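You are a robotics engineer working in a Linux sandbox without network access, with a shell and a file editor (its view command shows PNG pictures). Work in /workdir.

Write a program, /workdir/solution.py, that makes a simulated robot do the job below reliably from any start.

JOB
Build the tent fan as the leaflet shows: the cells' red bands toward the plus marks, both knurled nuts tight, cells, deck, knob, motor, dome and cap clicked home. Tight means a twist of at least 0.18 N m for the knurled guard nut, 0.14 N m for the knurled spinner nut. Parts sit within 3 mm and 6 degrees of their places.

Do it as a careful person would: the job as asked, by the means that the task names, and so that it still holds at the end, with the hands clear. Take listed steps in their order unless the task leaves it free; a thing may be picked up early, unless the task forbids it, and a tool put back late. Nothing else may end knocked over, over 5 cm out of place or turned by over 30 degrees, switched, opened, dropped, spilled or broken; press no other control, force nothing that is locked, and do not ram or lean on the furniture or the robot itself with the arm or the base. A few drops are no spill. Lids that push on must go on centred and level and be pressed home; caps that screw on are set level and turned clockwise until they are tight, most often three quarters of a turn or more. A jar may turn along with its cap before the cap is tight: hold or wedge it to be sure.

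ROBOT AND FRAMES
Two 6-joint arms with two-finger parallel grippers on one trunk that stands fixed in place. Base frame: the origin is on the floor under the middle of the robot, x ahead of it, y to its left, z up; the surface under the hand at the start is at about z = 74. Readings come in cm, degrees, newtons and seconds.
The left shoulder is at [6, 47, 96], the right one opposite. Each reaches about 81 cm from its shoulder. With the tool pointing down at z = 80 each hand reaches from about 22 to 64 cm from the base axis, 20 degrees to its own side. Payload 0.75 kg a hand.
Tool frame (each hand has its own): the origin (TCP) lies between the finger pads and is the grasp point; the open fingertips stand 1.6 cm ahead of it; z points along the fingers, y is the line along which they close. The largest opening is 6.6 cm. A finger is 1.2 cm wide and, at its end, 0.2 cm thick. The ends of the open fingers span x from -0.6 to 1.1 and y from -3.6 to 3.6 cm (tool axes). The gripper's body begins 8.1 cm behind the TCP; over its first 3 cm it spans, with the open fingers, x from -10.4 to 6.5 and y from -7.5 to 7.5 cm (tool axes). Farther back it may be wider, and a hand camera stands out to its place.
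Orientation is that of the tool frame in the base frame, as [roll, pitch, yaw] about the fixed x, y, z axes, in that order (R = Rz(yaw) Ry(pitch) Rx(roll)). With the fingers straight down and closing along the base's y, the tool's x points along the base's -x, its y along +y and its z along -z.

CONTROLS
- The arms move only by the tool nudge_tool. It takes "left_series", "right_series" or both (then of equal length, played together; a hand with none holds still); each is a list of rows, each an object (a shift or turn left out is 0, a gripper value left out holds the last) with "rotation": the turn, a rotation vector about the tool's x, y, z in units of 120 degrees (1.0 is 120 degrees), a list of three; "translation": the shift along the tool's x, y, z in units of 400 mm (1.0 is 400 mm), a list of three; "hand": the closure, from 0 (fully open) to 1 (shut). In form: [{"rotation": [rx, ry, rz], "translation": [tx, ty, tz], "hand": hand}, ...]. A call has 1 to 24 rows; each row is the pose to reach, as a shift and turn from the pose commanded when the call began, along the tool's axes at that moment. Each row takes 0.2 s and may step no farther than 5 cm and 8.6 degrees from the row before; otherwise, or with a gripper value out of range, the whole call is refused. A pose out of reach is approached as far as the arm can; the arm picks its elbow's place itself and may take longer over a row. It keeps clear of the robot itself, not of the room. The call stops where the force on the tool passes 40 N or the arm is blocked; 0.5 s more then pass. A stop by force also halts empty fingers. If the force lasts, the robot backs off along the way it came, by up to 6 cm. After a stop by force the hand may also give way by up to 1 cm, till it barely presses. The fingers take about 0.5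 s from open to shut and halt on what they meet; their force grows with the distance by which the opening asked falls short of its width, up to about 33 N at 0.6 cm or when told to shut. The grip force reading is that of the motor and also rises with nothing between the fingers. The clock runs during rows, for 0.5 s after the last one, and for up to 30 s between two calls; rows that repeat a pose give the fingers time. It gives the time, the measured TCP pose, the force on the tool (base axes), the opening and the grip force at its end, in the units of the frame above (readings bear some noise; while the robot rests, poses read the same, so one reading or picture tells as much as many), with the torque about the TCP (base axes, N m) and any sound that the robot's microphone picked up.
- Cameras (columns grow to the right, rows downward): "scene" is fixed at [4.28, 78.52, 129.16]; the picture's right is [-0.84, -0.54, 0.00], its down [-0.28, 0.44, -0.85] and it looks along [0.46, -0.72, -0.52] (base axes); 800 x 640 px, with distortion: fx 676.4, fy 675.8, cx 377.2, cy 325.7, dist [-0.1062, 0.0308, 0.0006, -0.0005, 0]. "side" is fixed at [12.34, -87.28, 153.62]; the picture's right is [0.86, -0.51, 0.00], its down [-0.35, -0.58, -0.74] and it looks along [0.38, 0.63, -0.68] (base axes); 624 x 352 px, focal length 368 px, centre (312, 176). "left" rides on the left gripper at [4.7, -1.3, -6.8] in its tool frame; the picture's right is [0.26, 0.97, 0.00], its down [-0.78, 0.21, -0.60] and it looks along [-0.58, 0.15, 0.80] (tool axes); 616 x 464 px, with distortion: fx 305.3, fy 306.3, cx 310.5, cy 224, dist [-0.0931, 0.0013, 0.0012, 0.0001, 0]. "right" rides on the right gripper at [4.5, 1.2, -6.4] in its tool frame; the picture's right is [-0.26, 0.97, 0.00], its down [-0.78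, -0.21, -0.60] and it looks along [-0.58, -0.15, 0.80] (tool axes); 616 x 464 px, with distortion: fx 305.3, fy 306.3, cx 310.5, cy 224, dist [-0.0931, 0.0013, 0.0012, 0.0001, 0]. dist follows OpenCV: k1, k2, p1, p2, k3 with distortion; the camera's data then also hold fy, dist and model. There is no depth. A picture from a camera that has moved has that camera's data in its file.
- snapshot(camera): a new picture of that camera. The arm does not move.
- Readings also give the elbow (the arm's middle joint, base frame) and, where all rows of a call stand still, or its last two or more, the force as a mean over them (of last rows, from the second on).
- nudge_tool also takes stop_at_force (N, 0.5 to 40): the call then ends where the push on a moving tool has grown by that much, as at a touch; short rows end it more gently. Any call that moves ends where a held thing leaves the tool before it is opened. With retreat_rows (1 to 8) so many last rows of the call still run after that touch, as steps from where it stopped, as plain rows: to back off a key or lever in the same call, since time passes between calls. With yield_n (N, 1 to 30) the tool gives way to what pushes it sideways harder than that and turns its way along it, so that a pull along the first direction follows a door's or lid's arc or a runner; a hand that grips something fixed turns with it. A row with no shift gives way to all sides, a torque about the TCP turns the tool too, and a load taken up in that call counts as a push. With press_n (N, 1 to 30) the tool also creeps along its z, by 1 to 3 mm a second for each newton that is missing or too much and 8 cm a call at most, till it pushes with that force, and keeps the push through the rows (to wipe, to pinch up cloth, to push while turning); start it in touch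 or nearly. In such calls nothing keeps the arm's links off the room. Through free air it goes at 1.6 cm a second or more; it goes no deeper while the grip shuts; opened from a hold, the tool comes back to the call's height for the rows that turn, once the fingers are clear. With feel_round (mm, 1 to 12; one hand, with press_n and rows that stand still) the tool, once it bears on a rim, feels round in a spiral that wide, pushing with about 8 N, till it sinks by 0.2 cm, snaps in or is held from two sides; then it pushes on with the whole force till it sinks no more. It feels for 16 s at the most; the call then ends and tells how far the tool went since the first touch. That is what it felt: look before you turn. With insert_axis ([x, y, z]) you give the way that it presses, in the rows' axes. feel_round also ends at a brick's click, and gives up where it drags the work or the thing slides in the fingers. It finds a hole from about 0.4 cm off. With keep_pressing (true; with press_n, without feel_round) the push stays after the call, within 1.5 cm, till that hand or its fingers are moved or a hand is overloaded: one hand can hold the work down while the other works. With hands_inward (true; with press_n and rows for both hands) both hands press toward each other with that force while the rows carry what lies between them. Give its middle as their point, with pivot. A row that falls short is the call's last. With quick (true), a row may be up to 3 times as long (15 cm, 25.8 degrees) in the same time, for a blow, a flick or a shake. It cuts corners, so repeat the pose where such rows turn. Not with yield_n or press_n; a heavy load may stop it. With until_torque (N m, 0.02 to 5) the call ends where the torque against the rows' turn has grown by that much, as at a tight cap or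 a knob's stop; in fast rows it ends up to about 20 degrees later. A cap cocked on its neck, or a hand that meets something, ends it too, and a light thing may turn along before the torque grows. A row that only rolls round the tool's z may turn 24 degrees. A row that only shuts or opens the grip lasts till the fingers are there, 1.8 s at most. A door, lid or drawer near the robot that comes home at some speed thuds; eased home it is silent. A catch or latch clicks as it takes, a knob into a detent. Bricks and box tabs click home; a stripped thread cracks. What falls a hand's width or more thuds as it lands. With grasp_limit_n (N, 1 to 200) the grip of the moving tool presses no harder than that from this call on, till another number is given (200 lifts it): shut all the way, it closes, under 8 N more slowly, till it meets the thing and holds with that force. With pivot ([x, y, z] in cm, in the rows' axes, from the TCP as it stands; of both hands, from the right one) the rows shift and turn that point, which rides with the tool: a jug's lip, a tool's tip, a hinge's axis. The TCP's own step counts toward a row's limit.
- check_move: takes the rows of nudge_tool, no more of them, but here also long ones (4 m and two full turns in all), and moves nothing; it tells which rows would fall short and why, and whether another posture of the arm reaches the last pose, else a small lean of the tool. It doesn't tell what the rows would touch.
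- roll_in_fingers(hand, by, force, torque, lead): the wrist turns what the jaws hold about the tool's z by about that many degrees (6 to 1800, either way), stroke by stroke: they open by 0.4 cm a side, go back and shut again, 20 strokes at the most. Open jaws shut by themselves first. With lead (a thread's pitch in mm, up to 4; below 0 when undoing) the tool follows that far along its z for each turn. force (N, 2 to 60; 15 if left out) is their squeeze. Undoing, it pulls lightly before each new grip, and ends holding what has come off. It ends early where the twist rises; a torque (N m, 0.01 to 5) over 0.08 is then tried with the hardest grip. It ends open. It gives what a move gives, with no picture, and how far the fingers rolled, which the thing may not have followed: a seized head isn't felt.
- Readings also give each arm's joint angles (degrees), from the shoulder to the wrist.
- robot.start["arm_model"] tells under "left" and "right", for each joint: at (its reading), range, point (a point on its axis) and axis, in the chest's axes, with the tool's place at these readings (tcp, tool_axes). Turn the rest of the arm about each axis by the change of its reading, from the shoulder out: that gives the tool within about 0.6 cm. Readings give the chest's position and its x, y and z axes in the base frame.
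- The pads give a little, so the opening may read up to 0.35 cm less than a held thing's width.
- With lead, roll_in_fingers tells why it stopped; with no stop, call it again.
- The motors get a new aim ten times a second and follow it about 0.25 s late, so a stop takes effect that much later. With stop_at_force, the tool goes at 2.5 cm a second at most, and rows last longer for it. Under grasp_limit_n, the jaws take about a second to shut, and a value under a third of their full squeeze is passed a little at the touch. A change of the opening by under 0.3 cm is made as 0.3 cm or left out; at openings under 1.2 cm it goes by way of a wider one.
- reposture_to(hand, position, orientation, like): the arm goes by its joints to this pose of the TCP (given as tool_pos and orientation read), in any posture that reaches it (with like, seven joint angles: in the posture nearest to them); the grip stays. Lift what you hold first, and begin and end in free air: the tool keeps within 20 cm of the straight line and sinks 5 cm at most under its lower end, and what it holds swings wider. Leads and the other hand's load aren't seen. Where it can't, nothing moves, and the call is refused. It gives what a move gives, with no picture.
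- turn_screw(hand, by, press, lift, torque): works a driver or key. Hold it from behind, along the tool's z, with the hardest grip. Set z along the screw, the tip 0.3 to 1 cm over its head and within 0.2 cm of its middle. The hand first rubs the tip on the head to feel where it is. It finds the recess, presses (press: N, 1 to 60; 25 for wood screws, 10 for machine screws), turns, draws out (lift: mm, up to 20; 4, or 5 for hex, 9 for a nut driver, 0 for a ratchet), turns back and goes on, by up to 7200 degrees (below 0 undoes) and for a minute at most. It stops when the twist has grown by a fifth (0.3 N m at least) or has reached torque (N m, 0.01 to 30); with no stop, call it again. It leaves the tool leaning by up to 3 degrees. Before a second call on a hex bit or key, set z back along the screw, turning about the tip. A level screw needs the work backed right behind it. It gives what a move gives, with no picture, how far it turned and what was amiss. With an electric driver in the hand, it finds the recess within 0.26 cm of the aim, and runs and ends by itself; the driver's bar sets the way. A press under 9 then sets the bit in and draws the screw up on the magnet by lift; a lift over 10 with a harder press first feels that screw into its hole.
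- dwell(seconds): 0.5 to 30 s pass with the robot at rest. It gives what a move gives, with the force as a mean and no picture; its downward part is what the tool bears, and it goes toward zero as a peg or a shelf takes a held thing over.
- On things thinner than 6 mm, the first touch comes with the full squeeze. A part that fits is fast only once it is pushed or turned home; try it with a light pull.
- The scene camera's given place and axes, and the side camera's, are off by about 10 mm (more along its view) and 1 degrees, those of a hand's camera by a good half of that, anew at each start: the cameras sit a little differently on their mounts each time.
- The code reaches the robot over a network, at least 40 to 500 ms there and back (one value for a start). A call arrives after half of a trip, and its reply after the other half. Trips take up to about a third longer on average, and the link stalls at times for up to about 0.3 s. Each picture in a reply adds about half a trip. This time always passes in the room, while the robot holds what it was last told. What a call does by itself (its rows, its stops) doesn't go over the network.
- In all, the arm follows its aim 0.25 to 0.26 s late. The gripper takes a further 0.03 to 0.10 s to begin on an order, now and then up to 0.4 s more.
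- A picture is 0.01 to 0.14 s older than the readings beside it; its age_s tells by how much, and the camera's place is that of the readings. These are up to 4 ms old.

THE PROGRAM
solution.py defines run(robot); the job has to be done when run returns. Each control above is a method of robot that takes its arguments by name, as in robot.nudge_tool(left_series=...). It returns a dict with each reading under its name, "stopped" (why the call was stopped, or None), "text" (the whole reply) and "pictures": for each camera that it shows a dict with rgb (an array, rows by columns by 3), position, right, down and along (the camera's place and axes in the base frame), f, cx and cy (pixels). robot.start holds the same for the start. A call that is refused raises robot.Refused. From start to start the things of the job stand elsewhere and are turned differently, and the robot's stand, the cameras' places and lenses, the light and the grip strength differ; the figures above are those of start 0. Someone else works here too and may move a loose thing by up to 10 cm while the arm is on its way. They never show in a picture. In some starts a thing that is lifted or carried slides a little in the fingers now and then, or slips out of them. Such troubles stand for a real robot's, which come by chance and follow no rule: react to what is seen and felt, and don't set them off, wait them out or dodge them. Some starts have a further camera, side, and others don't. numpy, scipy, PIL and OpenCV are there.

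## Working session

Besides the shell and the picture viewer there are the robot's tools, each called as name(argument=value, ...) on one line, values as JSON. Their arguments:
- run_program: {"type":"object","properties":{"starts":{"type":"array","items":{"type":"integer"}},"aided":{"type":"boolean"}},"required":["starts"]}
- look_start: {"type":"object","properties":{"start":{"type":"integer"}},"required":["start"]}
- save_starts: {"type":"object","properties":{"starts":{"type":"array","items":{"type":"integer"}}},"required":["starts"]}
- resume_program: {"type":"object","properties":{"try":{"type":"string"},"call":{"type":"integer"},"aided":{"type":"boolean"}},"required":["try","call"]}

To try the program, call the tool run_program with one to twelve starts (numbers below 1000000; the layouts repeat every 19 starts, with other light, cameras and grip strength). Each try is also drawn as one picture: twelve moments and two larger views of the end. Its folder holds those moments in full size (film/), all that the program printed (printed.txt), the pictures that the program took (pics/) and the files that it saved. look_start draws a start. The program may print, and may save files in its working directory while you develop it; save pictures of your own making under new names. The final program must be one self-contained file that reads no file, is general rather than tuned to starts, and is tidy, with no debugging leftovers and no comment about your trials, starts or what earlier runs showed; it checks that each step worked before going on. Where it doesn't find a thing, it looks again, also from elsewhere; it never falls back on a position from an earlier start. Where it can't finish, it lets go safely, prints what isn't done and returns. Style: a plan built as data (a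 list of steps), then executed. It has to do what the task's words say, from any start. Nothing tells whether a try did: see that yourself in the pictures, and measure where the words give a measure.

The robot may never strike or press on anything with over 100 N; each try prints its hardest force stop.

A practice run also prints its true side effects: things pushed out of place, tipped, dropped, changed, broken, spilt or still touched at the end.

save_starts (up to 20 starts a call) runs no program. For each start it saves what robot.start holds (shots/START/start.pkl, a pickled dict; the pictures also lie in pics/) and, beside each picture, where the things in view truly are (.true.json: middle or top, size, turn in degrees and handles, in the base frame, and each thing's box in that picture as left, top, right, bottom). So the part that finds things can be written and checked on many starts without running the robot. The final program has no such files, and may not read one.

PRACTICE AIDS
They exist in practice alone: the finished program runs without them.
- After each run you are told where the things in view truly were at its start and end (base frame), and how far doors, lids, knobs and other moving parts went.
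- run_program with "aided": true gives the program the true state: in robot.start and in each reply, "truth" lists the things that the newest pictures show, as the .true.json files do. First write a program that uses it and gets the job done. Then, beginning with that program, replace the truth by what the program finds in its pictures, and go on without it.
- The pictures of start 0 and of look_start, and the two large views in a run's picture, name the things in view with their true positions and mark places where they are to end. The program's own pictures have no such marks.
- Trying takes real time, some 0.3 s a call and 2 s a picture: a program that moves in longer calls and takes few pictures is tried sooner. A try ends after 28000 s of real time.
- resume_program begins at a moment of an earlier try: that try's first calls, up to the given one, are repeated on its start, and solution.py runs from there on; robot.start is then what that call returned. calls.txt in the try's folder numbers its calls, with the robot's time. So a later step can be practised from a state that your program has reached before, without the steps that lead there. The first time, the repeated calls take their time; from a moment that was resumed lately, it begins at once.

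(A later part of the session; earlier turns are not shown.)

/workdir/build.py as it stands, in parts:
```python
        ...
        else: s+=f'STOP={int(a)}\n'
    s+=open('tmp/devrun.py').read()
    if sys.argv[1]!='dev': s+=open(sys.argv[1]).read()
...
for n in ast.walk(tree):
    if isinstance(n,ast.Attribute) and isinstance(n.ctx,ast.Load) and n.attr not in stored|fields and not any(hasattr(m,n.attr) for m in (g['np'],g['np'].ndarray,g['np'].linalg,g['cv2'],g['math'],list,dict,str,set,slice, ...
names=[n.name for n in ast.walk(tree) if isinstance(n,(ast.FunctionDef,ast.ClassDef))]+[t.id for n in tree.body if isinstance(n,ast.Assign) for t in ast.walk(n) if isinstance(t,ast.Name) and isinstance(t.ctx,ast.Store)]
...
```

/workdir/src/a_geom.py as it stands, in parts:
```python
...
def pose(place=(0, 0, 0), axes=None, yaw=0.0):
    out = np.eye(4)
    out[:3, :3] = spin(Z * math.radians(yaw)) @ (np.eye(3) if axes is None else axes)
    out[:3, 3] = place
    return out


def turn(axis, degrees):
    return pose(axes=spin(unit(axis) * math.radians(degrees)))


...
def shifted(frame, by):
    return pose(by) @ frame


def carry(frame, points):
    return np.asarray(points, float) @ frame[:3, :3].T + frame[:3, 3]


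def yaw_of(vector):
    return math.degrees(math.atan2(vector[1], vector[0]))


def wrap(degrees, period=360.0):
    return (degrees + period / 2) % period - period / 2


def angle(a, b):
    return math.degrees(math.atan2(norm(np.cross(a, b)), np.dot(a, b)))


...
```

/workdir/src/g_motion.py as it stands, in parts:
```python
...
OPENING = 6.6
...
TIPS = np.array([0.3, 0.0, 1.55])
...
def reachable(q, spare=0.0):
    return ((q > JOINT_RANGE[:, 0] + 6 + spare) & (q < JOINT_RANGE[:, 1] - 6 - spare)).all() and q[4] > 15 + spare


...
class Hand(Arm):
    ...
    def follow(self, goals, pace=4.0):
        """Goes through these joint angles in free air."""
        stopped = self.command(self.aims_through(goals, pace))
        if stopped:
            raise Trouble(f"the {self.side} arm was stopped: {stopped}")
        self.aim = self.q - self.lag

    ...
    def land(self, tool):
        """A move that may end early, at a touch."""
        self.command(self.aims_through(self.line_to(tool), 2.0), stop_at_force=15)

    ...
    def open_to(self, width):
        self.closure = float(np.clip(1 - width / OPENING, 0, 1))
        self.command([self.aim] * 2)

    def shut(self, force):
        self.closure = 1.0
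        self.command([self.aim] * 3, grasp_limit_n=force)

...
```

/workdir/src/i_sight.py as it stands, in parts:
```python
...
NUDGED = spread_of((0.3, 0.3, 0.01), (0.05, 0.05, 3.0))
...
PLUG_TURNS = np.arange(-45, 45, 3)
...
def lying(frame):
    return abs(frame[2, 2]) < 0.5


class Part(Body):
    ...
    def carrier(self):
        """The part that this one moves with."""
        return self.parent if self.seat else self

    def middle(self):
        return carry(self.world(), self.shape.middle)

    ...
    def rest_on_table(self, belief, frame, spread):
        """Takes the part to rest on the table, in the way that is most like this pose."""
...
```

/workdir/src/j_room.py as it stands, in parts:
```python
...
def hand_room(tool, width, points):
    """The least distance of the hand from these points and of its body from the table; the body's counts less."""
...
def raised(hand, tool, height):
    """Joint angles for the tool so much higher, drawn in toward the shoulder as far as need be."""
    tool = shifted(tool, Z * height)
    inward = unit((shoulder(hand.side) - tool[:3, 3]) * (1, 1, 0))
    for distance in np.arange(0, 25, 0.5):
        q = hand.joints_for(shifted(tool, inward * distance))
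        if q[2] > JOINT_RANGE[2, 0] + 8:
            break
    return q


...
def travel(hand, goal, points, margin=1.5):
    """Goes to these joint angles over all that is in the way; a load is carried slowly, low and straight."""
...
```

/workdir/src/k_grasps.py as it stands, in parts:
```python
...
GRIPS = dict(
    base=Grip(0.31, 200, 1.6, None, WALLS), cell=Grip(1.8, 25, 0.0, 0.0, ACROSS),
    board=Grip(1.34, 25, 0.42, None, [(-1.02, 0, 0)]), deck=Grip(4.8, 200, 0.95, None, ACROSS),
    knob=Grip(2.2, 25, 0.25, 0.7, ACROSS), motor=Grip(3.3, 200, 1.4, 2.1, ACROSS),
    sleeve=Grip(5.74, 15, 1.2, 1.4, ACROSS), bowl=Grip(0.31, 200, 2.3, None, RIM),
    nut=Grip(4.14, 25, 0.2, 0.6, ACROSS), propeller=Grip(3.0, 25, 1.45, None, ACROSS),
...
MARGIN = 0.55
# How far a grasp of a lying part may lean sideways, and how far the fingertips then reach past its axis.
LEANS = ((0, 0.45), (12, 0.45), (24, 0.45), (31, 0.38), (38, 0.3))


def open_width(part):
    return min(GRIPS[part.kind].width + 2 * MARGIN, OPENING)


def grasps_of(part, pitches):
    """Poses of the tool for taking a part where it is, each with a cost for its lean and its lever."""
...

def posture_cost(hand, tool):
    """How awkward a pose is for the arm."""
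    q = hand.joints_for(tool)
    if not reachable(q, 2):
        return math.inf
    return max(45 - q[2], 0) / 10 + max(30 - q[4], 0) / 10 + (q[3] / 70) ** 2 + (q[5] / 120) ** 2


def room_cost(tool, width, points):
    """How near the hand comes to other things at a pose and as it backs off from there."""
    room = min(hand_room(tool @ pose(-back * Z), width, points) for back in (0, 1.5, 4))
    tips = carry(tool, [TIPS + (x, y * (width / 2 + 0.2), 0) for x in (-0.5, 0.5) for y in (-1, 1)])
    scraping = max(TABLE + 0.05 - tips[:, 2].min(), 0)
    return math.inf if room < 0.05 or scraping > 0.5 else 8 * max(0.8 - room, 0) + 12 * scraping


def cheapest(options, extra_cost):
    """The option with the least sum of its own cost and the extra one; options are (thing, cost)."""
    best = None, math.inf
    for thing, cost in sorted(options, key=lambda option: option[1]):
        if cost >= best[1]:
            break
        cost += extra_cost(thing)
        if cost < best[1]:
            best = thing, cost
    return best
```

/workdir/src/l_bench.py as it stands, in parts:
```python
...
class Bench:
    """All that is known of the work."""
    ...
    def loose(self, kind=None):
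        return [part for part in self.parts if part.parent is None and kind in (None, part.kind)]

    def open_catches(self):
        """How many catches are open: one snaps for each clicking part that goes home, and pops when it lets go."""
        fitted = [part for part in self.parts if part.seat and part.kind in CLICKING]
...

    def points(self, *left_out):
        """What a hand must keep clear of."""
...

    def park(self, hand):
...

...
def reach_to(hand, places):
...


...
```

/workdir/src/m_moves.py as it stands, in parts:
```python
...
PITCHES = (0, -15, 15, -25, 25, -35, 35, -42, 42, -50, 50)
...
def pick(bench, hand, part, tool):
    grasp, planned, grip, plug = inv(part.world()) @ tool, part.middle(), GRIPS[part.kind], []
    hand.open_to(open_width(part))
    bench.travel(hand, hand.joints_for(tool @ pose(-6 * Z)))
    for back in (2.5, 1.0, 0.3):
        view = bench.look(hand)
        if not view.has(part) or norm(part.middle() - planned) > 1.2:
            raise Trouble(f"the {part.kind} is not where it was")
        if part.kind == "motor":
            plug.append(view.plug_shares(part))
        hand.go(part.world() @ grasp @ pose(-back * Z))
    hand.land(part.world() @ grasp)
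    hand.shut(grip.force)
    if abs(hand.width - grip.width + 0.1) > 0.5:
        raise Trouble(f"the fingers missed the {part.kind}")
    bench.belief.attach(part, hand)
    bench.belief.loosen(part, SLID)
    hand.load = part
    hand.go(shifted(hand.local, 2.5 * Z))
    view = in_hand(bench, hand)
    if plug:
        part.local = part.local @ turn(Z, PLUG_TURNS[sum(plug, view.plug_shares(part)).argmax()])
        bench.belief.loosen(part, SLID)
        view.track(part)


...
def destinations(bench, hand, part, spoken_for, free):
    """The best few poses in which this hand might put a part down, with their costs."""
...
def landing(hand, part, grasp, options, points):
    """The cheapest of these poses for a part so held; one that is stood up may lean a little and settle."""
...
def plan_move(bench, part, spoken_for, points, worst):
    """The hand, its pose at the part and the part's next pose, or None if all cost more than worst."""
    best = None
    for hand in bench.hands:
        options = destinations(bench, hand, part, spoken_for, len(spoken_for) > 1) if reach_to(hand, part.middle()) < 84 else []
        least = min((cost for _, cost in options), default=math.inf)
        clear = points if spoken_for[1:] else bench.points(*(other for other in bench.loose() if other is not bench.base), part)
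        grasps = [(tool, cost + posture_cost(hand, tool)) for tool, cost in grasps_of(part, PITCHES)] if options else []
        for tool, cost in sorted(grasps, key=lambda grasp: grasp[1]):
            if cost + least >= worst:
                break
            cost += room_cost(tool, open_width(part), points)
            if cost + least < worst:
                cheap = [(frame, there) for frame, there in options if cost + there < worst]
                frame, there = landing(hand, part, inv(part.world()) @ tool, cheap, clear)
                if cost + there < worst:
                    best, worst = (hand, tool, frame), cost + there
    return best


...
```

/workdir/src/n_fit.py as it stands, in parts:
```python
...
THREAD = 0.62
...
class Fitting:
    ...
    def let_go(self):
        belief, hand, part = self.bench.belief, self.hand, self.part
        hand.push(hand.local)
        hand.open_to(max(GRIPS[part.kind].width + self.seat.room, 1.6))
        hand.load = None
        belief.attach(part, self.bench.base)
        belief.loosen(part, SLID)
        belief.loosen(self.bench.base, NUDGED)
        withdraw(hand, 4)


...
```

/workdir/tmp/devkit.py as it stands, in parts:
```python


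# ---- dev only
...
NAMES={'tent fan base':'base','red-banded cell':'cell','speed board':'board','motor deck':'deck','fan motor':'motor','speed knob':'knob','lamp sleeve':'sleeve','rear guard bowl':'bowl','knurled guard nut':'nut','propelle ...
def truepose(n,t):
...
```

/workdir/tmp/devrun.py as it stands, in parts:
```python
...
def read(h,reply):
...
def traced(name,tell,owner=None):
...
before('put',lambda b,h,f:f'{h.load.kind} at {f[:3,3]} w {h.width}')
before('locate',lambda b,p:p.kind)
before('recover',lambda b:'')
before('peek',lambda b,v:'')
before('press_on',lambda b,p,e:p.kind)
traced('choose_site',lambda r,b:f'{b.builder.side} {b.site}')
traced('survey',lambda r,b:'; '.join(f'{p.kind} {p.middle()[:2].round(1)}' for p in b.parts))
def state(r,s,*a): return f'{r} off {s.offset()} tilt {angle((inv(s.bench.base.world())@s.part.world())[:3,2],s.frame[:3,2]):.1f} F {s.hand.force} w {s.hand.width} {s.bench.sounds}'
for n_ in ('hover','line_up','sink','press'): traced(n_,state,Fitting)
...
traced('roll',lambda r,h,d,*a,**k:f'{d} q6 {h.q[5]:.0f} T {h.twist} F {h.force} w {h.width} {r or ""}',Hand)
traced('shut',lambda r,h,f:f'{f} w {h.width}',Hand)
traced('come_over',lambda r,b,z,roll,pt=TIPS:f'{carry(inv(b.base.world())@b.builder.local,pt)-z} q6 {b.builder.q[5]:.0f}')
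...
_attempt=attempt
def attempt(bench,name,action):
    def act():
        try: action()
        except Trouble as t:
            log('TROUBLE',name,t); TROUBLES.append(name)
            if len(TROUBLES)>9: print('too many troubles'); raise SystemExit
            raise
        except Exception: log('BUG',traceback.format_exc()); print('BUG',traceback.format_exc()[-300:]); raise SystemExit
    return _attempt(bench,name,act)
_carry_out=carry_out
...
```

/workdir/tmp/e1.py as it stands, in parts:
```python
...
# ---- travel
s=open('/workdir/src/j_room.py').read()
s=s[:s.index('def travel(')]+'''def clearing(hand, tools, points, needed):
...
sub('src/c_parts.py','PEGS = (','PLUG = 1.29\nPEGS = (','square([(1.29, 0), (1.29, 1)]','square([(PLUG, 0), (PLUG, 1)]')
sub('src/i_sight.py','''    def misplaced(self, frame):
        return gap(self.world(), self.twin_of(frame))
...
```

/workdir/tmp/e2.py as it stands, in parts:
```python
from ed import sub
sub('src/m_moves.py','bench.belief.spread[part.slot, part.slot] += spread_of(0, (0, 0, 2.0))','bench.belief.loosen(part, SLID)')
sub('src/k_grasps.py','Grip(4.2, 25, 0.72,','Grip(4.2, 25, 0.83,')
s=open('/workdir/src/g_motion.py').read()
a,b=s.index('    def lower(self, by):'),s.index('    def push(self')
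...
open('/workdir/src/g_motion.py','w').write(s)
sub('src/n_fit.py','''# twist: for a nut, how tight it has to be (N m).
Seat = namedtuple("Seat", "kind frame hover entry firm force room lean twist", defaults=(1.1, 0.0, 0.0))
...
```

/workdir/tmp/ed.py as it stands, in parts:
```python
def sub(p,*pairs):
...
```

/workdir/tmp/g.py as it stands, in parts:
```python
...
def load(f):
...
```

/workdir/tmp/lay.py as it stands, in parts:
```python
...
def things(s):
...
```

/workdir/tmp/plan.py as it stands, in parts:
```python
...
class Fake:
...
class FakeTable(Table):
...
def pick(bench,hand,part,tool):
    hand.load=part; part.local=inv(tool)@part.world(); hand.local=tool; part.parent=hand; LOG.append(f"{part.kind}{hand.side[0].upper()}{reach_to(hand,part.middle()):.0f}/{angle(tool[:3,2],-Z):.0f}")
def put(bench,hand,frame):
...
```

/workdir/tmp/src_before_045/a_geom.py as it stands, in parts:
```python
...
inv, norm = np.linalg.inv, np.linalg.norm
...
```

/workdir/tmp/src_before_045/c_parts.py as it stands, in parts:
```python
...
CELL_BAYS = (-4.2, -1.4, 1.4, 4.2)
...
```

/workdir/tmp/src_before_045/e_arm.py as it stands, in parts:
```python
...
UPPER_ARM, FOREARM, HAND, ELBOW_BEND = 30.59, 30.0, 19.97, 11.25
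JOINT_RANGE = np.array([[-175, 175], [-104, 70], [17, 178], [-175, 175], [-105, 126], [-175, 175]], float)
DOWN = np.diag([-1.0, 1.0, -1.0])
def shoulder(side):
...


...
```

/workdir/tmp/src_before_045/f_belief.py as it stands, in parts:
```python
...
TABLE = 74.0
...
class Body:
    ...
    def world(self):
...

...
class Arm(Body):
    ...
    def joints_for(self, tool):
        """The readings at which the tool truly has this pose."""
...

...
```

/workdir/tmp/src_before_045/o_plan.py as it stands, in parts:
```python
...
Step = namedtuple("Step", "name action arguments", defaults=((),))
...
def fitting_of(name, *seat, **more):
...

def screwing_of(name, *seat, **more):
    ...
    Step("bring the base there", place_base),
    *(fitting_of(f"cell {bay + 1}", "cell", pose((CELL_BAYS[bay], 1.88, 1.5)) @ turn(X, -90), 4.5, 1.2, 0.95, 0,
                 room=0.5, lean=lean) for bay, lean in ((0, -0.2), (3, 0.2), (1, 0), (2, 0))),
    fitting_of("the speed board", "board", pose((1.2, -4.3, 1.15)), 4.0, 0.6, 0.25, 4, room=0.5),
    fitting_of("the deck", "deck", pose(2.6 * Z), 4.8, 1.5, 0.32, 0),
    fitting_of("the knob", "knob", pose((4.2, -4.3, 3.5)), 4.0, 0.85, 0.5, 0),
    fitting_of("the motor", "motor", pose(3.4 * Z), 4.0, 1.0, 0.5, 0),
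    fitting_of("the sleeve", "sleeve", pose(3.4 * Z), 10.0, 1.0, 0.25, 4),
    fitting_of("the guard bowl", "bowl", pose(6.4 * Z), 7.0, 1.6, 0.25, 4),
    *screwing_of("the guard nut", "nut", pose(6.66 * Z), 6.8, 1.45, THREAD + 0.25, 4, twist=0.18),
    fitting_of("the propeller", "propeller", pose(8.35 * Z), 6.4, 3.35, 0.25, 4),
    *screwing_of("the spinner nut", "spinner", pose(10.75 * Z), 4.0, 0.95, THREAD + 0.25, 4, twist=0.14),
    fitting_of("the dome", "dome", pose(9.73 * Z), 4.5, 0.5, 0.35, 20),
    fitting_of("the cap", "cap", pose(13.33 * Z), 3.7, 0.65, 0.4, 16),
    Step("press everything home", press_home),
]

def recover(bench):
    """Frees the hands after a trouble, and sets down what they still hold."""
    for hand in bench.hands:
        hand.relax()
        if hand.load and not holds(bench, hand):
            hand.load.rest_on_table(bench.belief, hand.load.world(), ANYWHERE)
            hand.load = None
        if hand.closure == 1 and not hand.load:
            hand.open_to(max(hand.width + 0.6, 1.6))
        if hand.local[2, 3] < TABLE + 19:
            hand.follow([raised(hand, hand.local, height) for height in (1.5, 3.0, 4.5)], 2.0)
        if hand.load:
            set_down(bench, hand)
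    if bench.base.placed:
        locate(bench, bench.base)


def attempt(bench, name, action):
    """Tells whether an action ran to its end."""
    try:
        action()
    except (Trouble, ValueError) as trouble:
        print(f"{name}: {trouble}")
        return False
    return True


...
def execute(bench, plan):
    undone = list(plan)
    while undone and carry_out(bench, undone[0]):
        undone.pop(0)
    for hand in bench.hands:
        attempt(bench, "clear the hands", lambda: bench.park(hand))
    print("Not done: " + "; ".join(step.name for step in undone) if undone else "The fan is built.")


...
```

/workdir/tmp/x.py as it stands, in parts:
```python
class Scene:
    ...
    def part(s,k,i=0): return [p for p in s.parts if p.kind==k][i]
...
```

```bash
cd /workdir && cat > tmp/e3.py <<'E'
from ed import sub
sub('src/i_sight.py','return self.parent if self.seat else self','return self.parent if isinstance(self.parent, Part) else self')
sub('src/n_fit.py','''        hand.load = None
        belief.attach''','''        hand.load = None
        belief.attach''')
s=open('/workdir/src/o_plan.py').read()
a,b=s.index('    *(fitting_of(f"cell'),s.index('    Step("press everything')
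s=s[:a]+'''    *(fitting_of(f"cell {bay + 1}", "cell", pose((CELL_BAYS[bay], 1.88, 1.5)) @ turn(X, -90), 4.5, 1.2, 0.95, 0,
                 room=0.5, lean=lean, presses=["cell"]) for bay, lean in ((0, -0.2), (3, 0.2), (1, 0), (2, 0))),
    fitting_of("the speed board", "board", pose((1.2, -4.3, 1.15)), 4.0, 0.6, 0.25, 4, room=0.5, presses=["cell"]),
    fitting_of("the deck", "deck", pose(2.6 * Z), 4.8, 1.5, 0.32, 0, presses=["deck"]),
    fitting_of("the knob", "knob", pose((4.2, -4.3, 3.5)), 4.0, 0.85, 0.5, 0, presses=["knob", "deck"]),
    fitting_of("the motor", "motor", pose(3.4 * Z), 4.0, 1.0, 0.5, 0, presses=["motor", "knob"]),
    fitting_of("the sleeve", "sleeve", pose(3.4 * Z), 10.0, 1.0, 0.5, 4, presses=["motor"]),
    fitting_of("the guard bowl", "bowl", pose(6.4 * Z), 7.0, 1.6, 0.6, 4),
    *screwing_of("the guard nut", "nut", pose(6.66 * Z), 6.8, 1.45, THREAD + 0.38, 4, twist=0.18),
    fitting_of("the propeller", "propeller", pose(8.35 * Z), 6.4, 3.35, 0.7, 4),
    *screwing_of("the spinner nut", "spinner", pose(10.75 * Z), 4.0, 0.95, THREAD + 0.25, 4, twist=0.14),
    fitting_of("the dome", "dome", pose(9.73 * Z), 4.5, 0.5, 0.35, 12, presses=["dome"], spare=1),
    fitting_of("the cap", "cap", pose(13.33 * Z), 3.7, 0.65, 0.4, 0, presses=["cap"], spare=1),
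'''+s[b:]
s=s.replace('''def attempt(bench, name, action):''','''def clear_hand(bench, hand):
    """Lowers what a hand still holds onto whatever is under it, lets go and draws back."""
    if hand.load:
        hand.land(shifted(hand.local, (TABLE - carry(hand.load.world(), hand.load.shape.points)[:, 2].min()) * Z))
        hand.load.rest_on_table(bench.belief, hand.load.world(), NUDGED)
        hand.load = None
    free_fingers(hand)
    bench.park(hand)


def attempt(name, action):''').replace('attempt(bench, ','attempt(').replace('lambda: bench.park(hand))','lambda: clear_hand(bench, hand))')
s=s.replace('''        if hand.closure == 1 and not hand.load:
            hand.open_to(max(hand.width + 0.6, 1.6))
        if hand.local[2, 3] < TABLE + 19:
            hand.follow([raised(hand, hand.local, height) for height in (1.5, 3.0, 4.5)], 2.0)
''','''        free_fingers(hand)
''').replace('''def recover(bench):''','''def free_fingers(hand):
    """Opens the fingers, unless they hold a load, and lifts them away from what they were at."""
    if hand.closure == 1 and not hand.load:
        hand.open_to(max(hand.width + 0.6, 1.6))
    if hand.local[2, 3] < TABLE + 19:
        hand.follow([raised(hand, hand.local, height) for height in (1.5, 3.0, 4.5)], 2.0)


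def recover(bench):''')
open('/workdir/src/o_plan.py','w').write(s)
sub('tmp/devrun.py','def attempt(bench,name,action):','def attempt(name,action):','_attempt(bench,name,act)','_attempt(name,act)',"lambda b,p,e:p.kind","lambda b,p:p.kind",
 "F {s.hand.force} w {s.hand.width} {s.bench.sounds}'","F {s.hand.force} w {s.hand.width} open {s.bench.open_catches()}'",
 "traced('shut'","traced('descend',lambda r,h,d:f'{d:.2f} z {h.local[2,3]:.2f} F {h.force}',Hand)\ntraced('land',lambda r,h,t:f'short {h.local[2,3]-t[2,3]:.2f} F {h.force}',Hand)\ntraced('plug_shares',lambda r,v,m:f'{PLUG_TURNS[r.argmax()]} '+''.join(str(int(10*x)) for x in r),View)\ntraced('shut'")
E
./py tmp/e3.py; ./py build.py dev; ./py tmp/plan.py 2>&1 | cut -c1-330
```

```text
ATTRIBUTE? findall 756
ATTRIBUTE? MULTILINE 756
ATTRIBUTE? findall 757
LONG 1110 125
LONG 1135 129
LONG 1200 125
LONG 1609 128
LONG 1611 128
1 2s right [ 48. -30.] 4 moves: propellerR51/0>(44,-52)/0 baseR56/0>(48,-30)/0 boardR51/0>(58,-44)/0 deckL65/25>(38,-6)/25 FAIL neither hand can move the cell
0 4s left [50. 54.] 9 moves: baseL68/15>(50,54)/15 boardR33/0>(34,2)/0 knobR63/15>(40,6)/15 motorL42/42>(40,34)/47^ nutR51/0>(36,2)/0 propellerR53/0>(36,2)/0 spinnerR42/0>(36,2)/0 domeR44/0>(36,2)/0 capR42/0>(36,2)/0
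2 5s left [48. 54.] 15 moves: cellL50/0>(40,24)/0 bowlL48/0>(64,42)/0 deckL58/0>(54,26)/0 baseR66/15>(44,10)/15 baseL53/0>(48,54)/0 cellL69/35>(40,26)/35 cellR48/15>(40,2)/15 boardR37/15>(40,6)/15 motorR56/42>(40,8)/47^ sleeveR53/0>(36,2)/0 nutL61/15>(40,8)/15 propellerR54/0>(36,2)/0 spinnerR46/0>(36,2)/0 domeR55/0>(38,0)/0 capR
3 3s left [44. 56.] 8 moves: motorL34/42>(42,32)/47^ baseL65/15>(44,56)/15 knobR33/0>(34,2)/0 nutR48/0>(36,2)/0 propellerR56/0>(36,2)/0 spinnerR33/0>(36,2)/0 domeR48/0>(36,2)/0 capR33/0>(36,2)/0
4 4s left [46. 56.] 11 moves: baseR71/25>(52,2)/25 cellL36/0>(48,34)/0 baseL64/0>(46,56)/0 deckL62/15>(52,24)/15 knobR40/0>(36,2)/0 motorL33/35>(52,28)/47^ nutR43/0>(38,0)/0 propellerR62/25>(40,8)/25 spinnerR40/0>(36,2)/0 domeR66/25>(42,4)/25 capR53/0>(38,0)/0
5 5s left [48. 54.] 14 moves: cellL51/0>(50,24)/0 bowlL55/0>(66,48)/0 deckL55/0>(58,32)/0 baseR62/0>(38,4)/0 baseL54/0>(48,54)/0 cellR41/0>(36,2)/0 boardR49/0>(36,2)/0 knobR36/0>(34,2)/0 motorL35/42>(40,26)/47^ nutR36/0>(36,2)/0 propellerR53/0>(36,2)/0 spinnerR44/0>(36,2)/0 domeR54/0>(38,0)/0 capR30/0>(34,2)/0
6 4s right [ 44. -56.] 8 moves: baseR62/0>(44,-56)/0 cellL54/0>(34,-2)/0 cellL33/0>(34,-2)/0 deckL55/0>(34,-2)/0 motorL38/43>(38,-6)/47^ sleeveL29/0>(34,-2)/0 bowlL50/0>(38,-6)/0 capR31/25>(38,-34)/25
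7 4s left [48. 54.] 11 moves: baseR53/0>(40,-12)/0 baseL68/15>(48,54)/15 boardR38/0>(34,2)/0 deckL62/15>(40,8)/15 knobR68/35>(40,12)/35 motorL39/43>(42,32)/47^ nutR64/25>(40,6)/25 propellerR52/0>(38,0)/0 spinnerR42/0>(36,2)/0 domeR58/15>(38,6)/15 capR28/0>(34,2)/0
8 2s left [40. 56.] 8 moves: baseL63/0>(40,56)/0 deckL61/15>(52,24)/15 motorL40/42>(38,20)/47^ nutR41/0>(36,2)/0 propellerR52/0>(36,2)/0 spinnerR66/25>(38,8)/25 domeR56/0>(36,2)/0 capR44/0>(36,2)/0
9 3s left [44. 56.] 10 moves: baseL67/15>(44,56)/15 cellR47/0>(36,2)/0 knobR30/0>(34,2)/0 motorL70/39>(56,16)/39 motorL57/42>(40,26)/47^ nutR39/0>(36,2)/0 propellerR57/0>(36,2)/0 spinnerR49/0>(36,2)/0 domeR53/0>(36,2)/0 capR37/0>(36,2)/0
10 4s left [48. 54.] 13 moves: deckL56/0>(48,26)/0 baseR67/25>(44,6)/25 baseL56/0>(48,54)/0 cellL69/42>(44,12)/35 cellR45/0>(36,2)/0 boardR62/25>(40,6)/25 knobR39/0>(36,2)/0 motorL28/42>(48,32)/47^ nutR51/0>(36,2)/0 propellerR43/0>(38,-0)/0 spinnerR56/0>(36,2)/0 domeR40/0>(38,0)/0 capR28/0>(34,2)/0
11 3s right [ 46. -58.] 9 moves: baseR69/15>(46,-58)/15 cellL40/0>(34,-2)/0 cellL25/0>(34,-2)/0 boardL54/0>(34,-2)/0 nutR50/0>(34,-26)/0 deckL48/0>(34,2)/0 motorL55/35>(34,-2)/47^ sleeveL28/0>(34,-2)/0 bowlL39/0>(34,0)/0
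12 3s left [46. 54.] 10 moves: baseL61/0>(46,54)/0 deckL60/15>(46,14)/15 knobL64/25>(44,12)/25 motorL52/0>(57,17)/0 motorL55/37>(48,30)/47^ nutR65/25>(36,8)/25 propellerR44/0>(36,2)/0 spinnerR33/0>(34,2)/0 domeR40/0>(36,2)/0 capR61/15>(36,8)/15
13 3s left [48. 54.] 11 moves: baseL72/25>(48,54)/25 cellL65/25>(50,24)/25 cellR48/0>(34,4)/0 boardR52/0>(34,2)/0 knobR41/0>(36,2)/0 motorL28/42>(44,20)/47^ nutR34/0>(34,2)/0 propellerR51/0>(36,2)/0 spinnerR35/0>(36,2)/0 domeR59/15>(38,6)/15 capR42/0>(36,2)/0
14 3s left [46. 56.] 9 moves: deckL47/0>(44,24)/0 motorL35/35>(52,36)/47^ baseL59/0>(46,56)/0 boardR43/0>(36,2)/0 knobR50/0>(34,2)/0 propellerR56/0>(34,2)/0 spinnerR41/0>(34,2)/0 domeR41/0>(34,2)/0 capR33/0>(34,2)/0
15 3s left [48. 56.] 10 moves: baseL63/0>(48,56)/0 cellL67/35>(40,8)/35 boardR41/0>(34,2)/0 knobR31/0>(34,2)/0 motorL32/42>(48,28)/47^ nutR33/0>(34,2)/0 propellerR50/0>(34,2)/0 spinnerR30/0>(34,2)/0 domeR50/0>(34,2)/0 capR22/0>(34,2)/0
16 3s right [ 48. -56.] 11 moves: baseR68/15>(48,-56)/15 cellL36/0>(36,-2)/0 cellL41/15>(38,-2)/15 cellL25/0>(36,-2)/0 boardL49/0>(38,0)/0 capR46/0>(50,-26)/0 deckL56/0>(38,-0)/0 motorL32/35>(40,-6)/47^ sleeveL31/0>(34,-2)/0 bowlL49/0>(36,-2)/0 spinnerR67/35>(46,-14)/35
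17 4s left [50. 54.] 13 moves: cellL29/0>(46,18)/0 deckL65/25>(38,32)/25 sleeveL54/0>(60,36)/0 baseR51/0>(40,6)/0 baseL53/0>(50,54)/0 boardR35/0>(34,2)/0 knobR52/0>(36,2)/0 motorL45/35>(42,34)/47^ nutR34/0>(36,2)/0 propellerR47/0>(36,2)/0 spinnerR24/0>(34,2)/0 domeR59/15>(36,8)/15 capR43/0>(36,2)/0
18 4s left [48. 54.] 11 moves: baseL71/25>(48,54)/25 cellR37/0>(38,0)/0 boardR47/0>(38,0)/0 deckL65/25>(48,18)/25 knobR65/25>(44,6)/25 motorL28/42>(40,34)/47^ nutR26/0>(34,2)/0 propellerR54/0>(36,2)/0 spinnerR36/0>(36,2)/0 domeR62/15>(38,6)/15 capR39/0>(36,2)/0
```

```bash
cd /workdir && cat > tmp/l1.py <<'E'
from plan import *
s=int(sys.argv[1]); B=Bench(Fake(s)); T=things(s); B.table=FakeTable(T)
for t in T:
    if t['name'] in NAMES:
        k=NAMES[t['name']]; p=next(p for p in B.parts if p.kind==k and not p.known); p.rest_on_table(B.belief,truepose(k,t),NUDGED); print(k,p.middle(),t['yaw'],[round(reach_to(h,p.middle())) for h in B.hands])
p=max(B.loose('cell'),key=lambda p:min(reach_to(h,p.middle()) for h in B.hands)); h=min(B.hands,key=lambda h:reach_to(h,p.middle()))
print('radial',yaw_of(p.middle()-shoulder(h.side)),'axis',yaw_of(p.world()[:3,2]))
for tool,c in grasps_of(p,PITCHES):
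    q=h.joints_for(tool)
    if q[2]>14: print('tilt %.0f'%angle(tool[:3,2],-Z),'q',q.round(),'c %.1f'%c,'room %.1f'%room_cost(tool,open_width(p),B.points(p)), 'post %.1f'%posture_cost(h,tool))
E
./py tmp/l1.py 1
```

```text
base [ 53.   -16.1   75.72] 84.0 [79, 56]
cell [33.6 19.9 74.9] -21.0 [39, 72]
cell [ 37.9 -23.   74.9] 139.0 [77, 40]
cell [63.6 -3.9 74.9] 26.0 [77, 72]
cell [54.8 15.1 74.9] 175.0 [58, 79]
board [40.2 -9.1 75.6] 90.0 [66, 51]
deck [50.8   0.3  74.91] -177.0 [65, 65]
motor [36.4   6.8  75.63] 6.0 [50, 62]
knob [ 42.2 -42.1  74.7] 145.0 [96, 37]
sleeve [41.5  15.6  75.44] 112.0 [47, 72]
bowl [63.9 32.6 75.9] 29.0 [60, 98]
nut [ 31.   -39.2   74.58] -141.0 [90, 26]
propeller [ 55.09 -33.01  75.22] -173.0 [94, 51]
spinner [ 36.3 -56.5  74.8] -81.0 [108, 32]
dome [ 60.4 -57.2  76.1] -56.0 [118, 55]
cap [ 32.5 -49.1  74.7] 170.0 [100, 27]
radial 36.80618259897692 axis 116.00000000000001
tilt 38 q [ 39.  72.  34. -14.  38. -69.] c 7.6 room 9.8 post inf
tilt 40 q [ 34.  69.  40.  19.  33. -99.] c 9.1 room inf post inf
tilt 44 q [  31.   72.   37.   38.   38. -117.] c 10.1 room inf post inf
tilt 50 q [  27.   78.   25.   48.   49. -125.] c 11.1 room inf post inf
tilt 38 q [ 39.  71.  35. -13.  37. 111.] c 7.6 room 9.8 post inf
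tilt 40 q [33. 69. 40. 19. 33. 80.] c 9.1 room inf post inf
tilt 44 q [30. 72. 36. 38. 39. 62.] c 10.1 room inf post inf
tilt 50 q [27. 81. 21. 47. 51. 56.] c 11.1 room inf post inf
```

```bash
cd /workdir && cat >> tmp/l1.py <<'E'
print('skewed')
w0=p.world().copy(); out=[]
for skew in (-45,-35,-25,-15,15,25,35,45):
    p.local=pose(w0[:3,3])@turn(Z,skew)@pose(-w0[:3,3])@w0
    W=1.8/math.cos(math.radians(skew))+1.0*math.tan(math.radians(abs(skew)))+0.9
    for tool,c in grasps_of(p,PITCHES):
        q=h.joints_for(tool)
        if q[1]<66 and q[2]>20 and q[5]<0:
            tips = carry(tool, [TIPS + (x, y * (W / 2 + 0.2), 0) for x in (-0.5, 0.5) for y in (-1, 1)])
            out.append((tips[:,2].min()-TABLE,'skew %d W %.1f tilt %.0f ytilt %.0f'%(skew,W,angle(tool[:3,2],-Z),90-angle(tool[:3,1],Z)),q.round(),'c %.1f'%c,'room %.1f'%hand_room(tool,W,B.points(p))))
for o in sorted(out,key=lambda o:-o[0])[:25]: print('%.2f'%o[0],*o[1:])
E
./py tmp/l1.py 1 | sed -n '/skewed/,$p'
```

```text
skewed
-0.46 skew -45 W 4.4 tilt 54 ytilt -24 [  32.   65.   56.   68.   17. -109.] c 9.8 room -2.1
-0.47 skew -45 W 4.4 tilt 47 ytilt -24 [ 34.  65.  51.  29.  19. -70.] c 9.0 room -1.2
-0.47 skew -25 W 3.4 tilt 50 ytilt -38 [  33.   65.   54.   45.   18. -108.] c 11.1 room -1.7
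-0.47 skew -25 W 3.4 tilt 44 ytilt -38 [ 37.  66.  49.   3.  21. -65.] c 10.1 room -0.7
-0.48 skew -35 W 3.8 tilt 50 ytilt -31 [  33.   65.   53.   49.   19. -102.] c 10.4 room -1.8
-0.48 skew -35 W 3.8 tilt 45 ytilt -31 [ 35.  66.  50.  20.  21. -72.] c 9.7 room -0.9
-0.60 skew -35 W 3.8 tilt 60 ytilt -38 [  31.   65.   59.   97.   19. -154.] c 12.6 room -2.7
-0.60 skew -35 W 3.8 tilt 54 ytilt -38 [  34.   64.   59.   69.   11. -125.] c 11.8 room -1.8
-0.61 skew -35 W 3.8 tilt 50 ytilt -38 [ 36.  64.  56.  14.  11. -70.] c 11.1 room -1.4
-0.64 skew -45 W 4.4 tilt 57 ytilt -31 [  33.   64.   60.   89.   12. -135.] c 11.2 room -2.0
-0.64 skew -45 W 4.4 tilt 50 ytilt -31 [ 36.  64.  56.  24.  11. -69.] c 10.4 room -1.5
-0.65 skew -45 W 4.4 tilt 45 ytilt -31 [ 38.  65.  50.  -6.  19. -38.] c 9.7 room -1.3
-0.80 skew -45 W 4.4 tilt 60 ytilt -38 [  35.   64.   63.  127.   10. -178.] c 12.6 room -2.7
-0.80 skew -45 W 4.4 tilt 54 ytilt -38 [ 37.  63.  60.  -9.   3. -40.] c 11.8 room -2.2
-0.81 skew -45 W 4.4 tilt 50 ytilt -38 [ 39.  64.  55. -33.  13. -16.] c 11.1 room -1.9
-0.81 skew 45 W 4.4 tilt 50 ytilt -38 [ 41.  66.  53. -48.  19. -67.] c 11.1 room -2.1
-0.81 skew 45 W 4.4 tilt 44 ytilt -38 [  38.   65.   50.   -8.   20. -108.] c 10.1 room -1.9
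```

```bash
cd /workdir && sed -i 's/for skew in (-45,-35,-25,-15,15,25,35,45)/for skew in (-60,-52,-45,-35,-25,-15,15,25,35,45,52,60)/; s/q\[1\]<66/q[1]<69/' tmp/l1.py && ./py tmp/l1.py 1 | sed -n '/skewed/,$p'; ./py -c "
import pickle
s=pickle.load(open('shots/1/start.pkl','rb'))
print([j['range'] for j in s['arm_model']['right']['joints']] if 'joints' in s['arm_model']['right'] else s['arm_model']['right'])
"; ls shots | sort -n | tr '\n' ' '
```

```text
skewed
0.49 skew -60 W 6.2 tilt 50 ytilt 0 [ 31.  67.  50.  50.  25. -64.] c 5.0 room -2.0
-0.01 skew -45 W 4.4 tilt 51 ytilt -12 [ 30.  68.  47.  55.  29. -87.] c 7.4 room -2.1
-0.07 skew -52 W 5.1 tilt 51 ytilt -12 [ 32.  66.  52.  54.  21. -82.] c 7.4 room -1.9
-0.08 skew -52 W 5.1 tilt 43 ytilt -12 [ 33.  68.  44.  26.  29. -54.] c 6.6 room -1.1
-0.19 skew -60 W 6.2 tilt 51 ytilt -12 [ 34.  64.  55.  44.  13. -66.] c 7.4 room -1.9
-0.20 skew -60 W 6.2 tilt 43 ytilt -12 [ 35.  67.  47.  13.  24. -35.] c 6.6 room -1.6
-0.33 skew -35 W 3.8 tilt 54 ytilt -24 [  29.   68.   49.   64.   29. -112.] c 9.8 room -2.4
-0.33 skew -35 W 3.8 tilt 47 ytilt -24 [ 32.  68.  46.  42.  28. -89.] c 9.0 room -1.7
-0.34 skew -35 W 3.8 tilt 42 ytilt -24 [ 34.  69.  41.  22.  32. -70.] c 8.3 room -0.9
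-0.36 skew -25 W 3.4 tilt 50 ytilt -31 [  30.   68.   47.   53.   30. -112.] c 10.4 room -1.9
-0.37 skew -25 W 3.4 tilt 45 ytilt -31 [ 32.  68.  45.  35.  28. -94.] c 9.7 room -1.5
-0.37 skew -15 W 3.0 tilt 50 ytilt -38 [  31.   68.   48.   51.   28. -121.] c 11.1 room -1.4
-0.38 skew -15 W 3.0 tilt 44 ytilt -38 [ 34.  67.  47.  24.  24. -94.] c 10.1 room -1.2
-0.38 skew -15 W 3.0 tilt 40 ytilt -38 [ 38.  68.  42.  -4.  29. -66.] c 9.1 room -0.3
-0.46 skew -25 W 3.4 tilt 60 ytilt -38 [  28.   69.   52.   81.   30. -145.] c 12.6 room -2.7
-0.46 skew -45 W 4.4 tilt 54 ytilt -24 [  32.   65.   56.   68.   17. -109.] c 9.8 room -2.1
-0.47 skew -25 W 3.4 tilt 54 ytilt -38 [  31.   66.   54.   68.   22. -132.] c 11.8 room -2.4
-0.47 skew -45 W 4.4 tilt 47 ytilt -24 [ 34.  65.  51.  29.  19. -70.] c 9.0 room -1.2
-0.47 skew -25 W 3.4 tilt 50 ytilt -38 [  33.   65.   54.   45.   18. -108.] c 11.1 room -1.7
-0.47 skew -45 W 4.4 tilt 42 ytilt -24 [ 36.  67.  44.   7.  27. -48.] c 8.3 room -1.0
-0.47 skew -35 W 3.8 tilt 57 ytilt -31 [  30.   66.   55.   77.   23. -130.] c 11.2 room -2.4
-0.47 skew -25 W 3.4 tilt 44 ytilt -38 [ 37.  66.  49.   3.  21. -65.] c 10.1 room -0.7
-0.48 skew -35 W 3.8 tilt 50 ytilt -31 [  33.   65.   53.   49.   19. -102.] c 10.4 room -1.8
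-0.48 skew 25 W 3.4 tilt 40 ytilt -38 [ 39.  69.  41. -15.  31. -86.] c 9.1 room -0.4
-0.48 skew -35 W 3.8 tilt 45 ytilt -31 [ 35.  66.  50.  20.  21. -72.] c 9.7 room -0.9
{'at': [15.64, -6.49, 0.0, 110.4, -0.11, 77.05, 15.48], 'range': [[-175.0, 175.0], [-104.0, 70.0], [0.0, 0.0], [2.0, 178.0], [-175.0, 175.0], [-105.0, 126.0], [-175.0, 175.0]], 'point': [[6.0, -47.0, -4.8], [6.0, -47.0, 0.0], [6.0, -47.0, 0.0], [8.43, -46.32, 30.48], [27.13, -41.09, 25.67], [36.48, -38.47, 23.27], [36.31, -38.54, 12.8]], 'axis': [[0.0, 0.0, 1.0], [-0.2695, 0.963, 0.0], [0.0, 0.0, 0.0], [-0.2695, 0.963, 0.0], [0.9348, 0.2616, -0.2404], [-0.27, 0.9629, -0.0018], [-0.0156, -0.0063, -0.9999]], 'slides': [False, False, False, False, False, False, False], 'tcp': [36.17, -38.6, 3.3], 'tool_axes': [[-0.9999, -0.0023, 0.0149], [-0.0024, 1.0, -0.0062], [-0.0148, -0.0063, -0.9999]]}
0 1 2 3 4 5 6 7 8 9 10 11 12 13 14 15 16 17 18 
```

```bash
cd /workdir && cat > tmp/e4.py <<'E'
from ed import sub
sub('src/e_arm.py','JOINT_RANGE = np.array([[-175, 175], [-104, 70], [17, 178], [-175, 175], [-105, 126], [-175, 175]], float)',
 'USABLE = np.array([[-169, 169], [-98, 69.5], [23, 172], [-169, 169], [15, 120], [-169, 169]])')
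sub('src/g_motion.py','''    return ((q > JOINT_RANGE[:, 0] + 6 + spare) & (q < JOINT_RANGE[:, 1] - 6 - spare)).all() and q[4] > 15 + spare''',
 '''    return ((q > USABLE[:, 0] + spare) & (q < USABLE[:, 1] - spare)).all()''')
sub('src/j_room.py','JOINT_RANGE[2, 0] + 8','USABLE[2, 0] + 2')
s=open('/workdir/src/k_grasps.py').read()
a,b=s.index('def open_width'),s.index('def posture_cost')
s=s[:a]+'''def swivel(part, tool):
    """How far a lying part turns as the fingers shut on it."""
    axis = part.world()[:3, 2]
    return wrap(yaw_of(np.cross(tool[:3, 1], Z)) - yaw_of(axis), 180) if lying(part.world()) else 0.0


def gripped(part, tool):
    """The pose of a part once the fingers have shut on it."""
    return pose(part.middle()) @ turn(Z, swivel(part, tool)) @ pose(-part.middle()) @ part.world()


def open_width(part, skew=0.0):
    skew = math.radians(abs(skew))
    return min((GRIPS[part.kind].width + 1.5 * math.sin(skew)) / math.cos(skew) + 2 * MARGIN, OPENING)


def grasps_of(part, pitches, skews=(0,)):
    """Poses of the tool for taking a part where it is, each with a cost for its lean and its lever."""
    grip, frame = GRIPS[part.kind], part.world()
    if lying(frame):
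        middle, yaw = carry(frame, Z * grip.middle), yaw_of(frame[:3, 2])
        holds = [(pose(middle, DOWN, yaw + flip + skew) @ turn(X, sign * roll) @ pose(depth * Z), (roll + abs(skew)) / 5)
                 for flip, skew, sign in product((0, 180), skews, (1, -1)) for roll, depth in LEANS if roll or sign > 0]
    else:
        holds = [(frame @ pose((x, y, grip.height), DOWN, yaw + flip), math.hypot(x, y) / 1.5)
                 for x, y, yaw in grip.places for flip in (0, 180)]
    return [(hold @ pose(-0.55 * abs(math.sin(math.radians(pitch))) * Z) @ turn(Y, pitch) @ pose(-TIPS),
             cost + abs(pitch) / 10 + (grip.width < 1) * (pitch / 10) ** 2) for hold, cost in holds for pitch in pitches]


'''+s[b:]
s=s.replace('    return max(45 - q[2], 0) / 10 + max(30 - q[4], 0) / 10 + (q[3] / 70) ** 2 + (q[5] / 120) ** 2',
 '''    stretch = max(q[1] - 61, 0) + max(45 - q[2], 0) / 10
    return stretch + max(30 - q[4], 0) / 10 + (q[3] / 70) ** 2 + (q[5] / 120) ** 2''')
s=s.replace('''(31, 0.38), (38, 0.3))
''','''(31, 0.38), (38, 0.3))
# A cell that lies across the way to it at the end of the reach is taken askew; the shutting fingers turn it.
SKEWS = (0, -25, 25, -45, 45, -55, 55)
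''')
open('/workdir/src/k_grasps.py','w').write(s)
sub('src/m_moves.py','''    hand.open_to(open_width(part))
    bench.travel(hand, hand.joints_for(tool @ pose(-6 * Z)))''','''    hand.open_to(open_width(part, swivel(part, tool)))
    bench.travel(hand, hand.joints_for(tool @ pose(-6 * Z)))''',
'''    hand.shut(grip.force)
    if abs''','''    hand.shut(grip.force)
    part.local = gripped(part, hand.local)
    if abs''',
'''        options = destinations(bench, hand, part, spoken_for, len(spoken_for) > 1) if reach_to(hand, part.middle()) < 84 else []
        least = min((cost for _, cost in options), default=math.inf)
        clear = points if spoken_for[1:] else bench.points(*(other for other in bench.loose() if other is not bench.base), part)
        grasps = [(tool, cost + posture_cost(hand, tool)) for tool, cost in grasps_of(part, PITCHES)] if options else []
        for tool, cost in sorted(grasps, key=lambda grasp: grasp[1]):
            if cost + least >= worst:
                break
            cost += room_cost(tool, open_width(part), points)
            if cost + least < worst:
                cheap = [(frame, there) for frame, there in options if cost + there < worst]
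                frame, there = landing(hand, part, inv(part.world()) @ tool, cheap, clear)
''','''        reach = reach_to(hand, part.middle())
        options = destinations(bench, hand, part, spoken_for, len(spoken_for) > 1) if reach < 84 else []
        least = min((cost for _, cost in options), default=math.inf)
        grasps = grasps_of(part, PITCHES, SKEWS if part.kind == "cell" and reach > 68 else (0,)) if options else []
        grasps = [(tool, cost + posture_cost(hand, tool)) for tool, cost in grasps]
        for tool, cost in sorted(grasps, key=lambda grasp: grasp[1]):
            if cost + least >= worst:
                break
            cost += room_cost(tool, open_width(part, swivel(part, tool)), points)
            if cost + least < worst:
                cheap = [(frame, there) for frame, there in options if cost + there < worst]
                frame, there = landing(hand, part, inv(gripped(part, tool)) @ tool, cheap, clear)
''','''    best = None
    for hand in bench.hands:
        reach''','''    best, movable = None, [other for other in bench.loose() if other is not bench.base]
    clear = points if spoken_for[1:] else bench.points(part, *movable)
    for hand in bench.hands:
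        reach''')
sub('tmp/plan.py','hand.load=part; part.local=inv(tool)@part.world();','sk=swivel(part,tool); part.local=inv(tool)@gripped(part,tool); hand.load=part;','{angle(tool[:3,2],-Z):.0f}")','{angle(tool[:3,2],-Z):.0f}"+(f" skew{sk:.0f}" if abs(sk)>1 else "")+(f" q2={hand.joints_for(tool)[1]:.0f}" if hand.joints_for(tool)[1]>62 else ""))')
sub('build.py',"g['math'],","g['math'],re,")
E
./py tmp/e4.py; ./py build.py dev; ./py tmp/plan.py 2>&1 | grep -E "FAIL|skew|q2|room" | cut -c1-400
```

```text
LONG 1110 125
LONG 1135 129
LONG 1200 125
1 3s right [ 48. -30.] 9 moves: propellerR51/0>(44,-52)/0 baseR56/0>(48,-30)/0 cellR72/43 skew-55 q2=67>(34,-4)/42 cellL58/15>(34,-2)/15 cellL39/0>(34,-2)/0 deckL65/25>(38,-6)/25 motorL50/35>(38,-8)/47^ sleeveL47/0>(36,-2)/0 bowlL60/0>(38,-8)/0
2 4s left [48. 54.] 11 moves: baseL77/42 q2=64>(48,54)/42 cellL69/35 q2=63>(40,8)/35 cellR48/15>(40,2)/15 boardR37/15>(40,6)/15 motorR56/42>(40,8)/47^ sleeveR53/0>(36,2)/0 nutL61/15>(40,8)/15 propellerR54/0>(36,2)/0 spinnerR46/0>(36,2)/0 domeR55/0>(38,0)/0 capR34/0>(36,2)/0
4 5s left [46. 56.] 10 moves: cellL36/0>(48,34)/0 baseL70/25 q2=65>(46,56)/25 deckL62/15>(52,24)/15 knobR40/0>(36,2)/0 motorL33/35>(48,32)/47^ nutR43/0>(38,0)/0 propellerR62/25>(40,8)/25 spinnerR40/0>(36,2)/0 domeR66/25>(42,4)/25 capR53/0>(38,0)/0
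5 5s left [48. 54.] 10 moves: baseL77/35 q2=67>(48,54)/35 cellR41/0>(34,2)/0 boardR49/0>(34,2)/0 knobR36/0>(34,2)/0 motorL35/42>(42,32)/47^ nutR36/0>(36,2)/0 propellerR53/0>(36,2)/0 spinnerR44/0>(36,2)/0 domeR54/0>(38,0)/0 capR30/0>(34,2)/0
9 4s left [44. 56.] 10 moves: baseL67/15>(44,56)/15 cellR47/0>(36,2)/0 knobR30/0>(34,2)/0 motorL70/34 q2=63>(57,16)/34 motorL57/42>(40,26)/47^ nutR39/0>(36,2)/0 propellerR57/0>(36,2)/0 spinnerR49/0>(36,2)/0 domeR53/0>(36,2)/0 capR37/0>(36,2)/0
10 6s left [48. 54.] 13 moves: deckL56/0>(48,26)/0 baseR67/25>(44,6)/25 baseL56/0>(48,54)/0 cellL69/34 q2=63>(44,12)/25 cellR45/0>(36,2)/0 boardR62/25>(40,6)/25 knobR39/0>(36,2)/0 motorL28/42>(48,32)/47^ nutR51/0>(36,2)/0 propellerR43/0>(38,-0)/0 spinnerR56/0>(36,2)/0 domeR40/0>(38,0)/0 capR28/0>(34,2)/0
17 3s left [50. 54.] 10 moves: baseL75/35 q2=63>(50,54)/35 boardR35/0>(30,2)/0 deckL65/25>(38,20)/25 knobR52/0>(32,2)/0 motorL45/42>(42,34)/47^ nutR34/0>(36,2)/0 propellerR47/0>(36,2)/0 spinnerR24/0>(34,2)/0 domeR59/15>(36,8)/15 capR43/0>(36,2)/0
18 4s left [48. 54.] 11 moves: baseL71/15 q2=65>(48,54)/15 cellR37/0>(38,0)/0 boardR47/0>(38,0)/0 deckL65/25>(48,18)/25 knobR65/25>(44,6)/25 motorL28/42>(40,34)/47^ nutR26/0>(34,2)/0 propellerR54/0>(36,2)/0 spinnerR36/0>(36,2)/0 domeR62/15>(38,6)/15 capR39/0>(36,2)/0
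```

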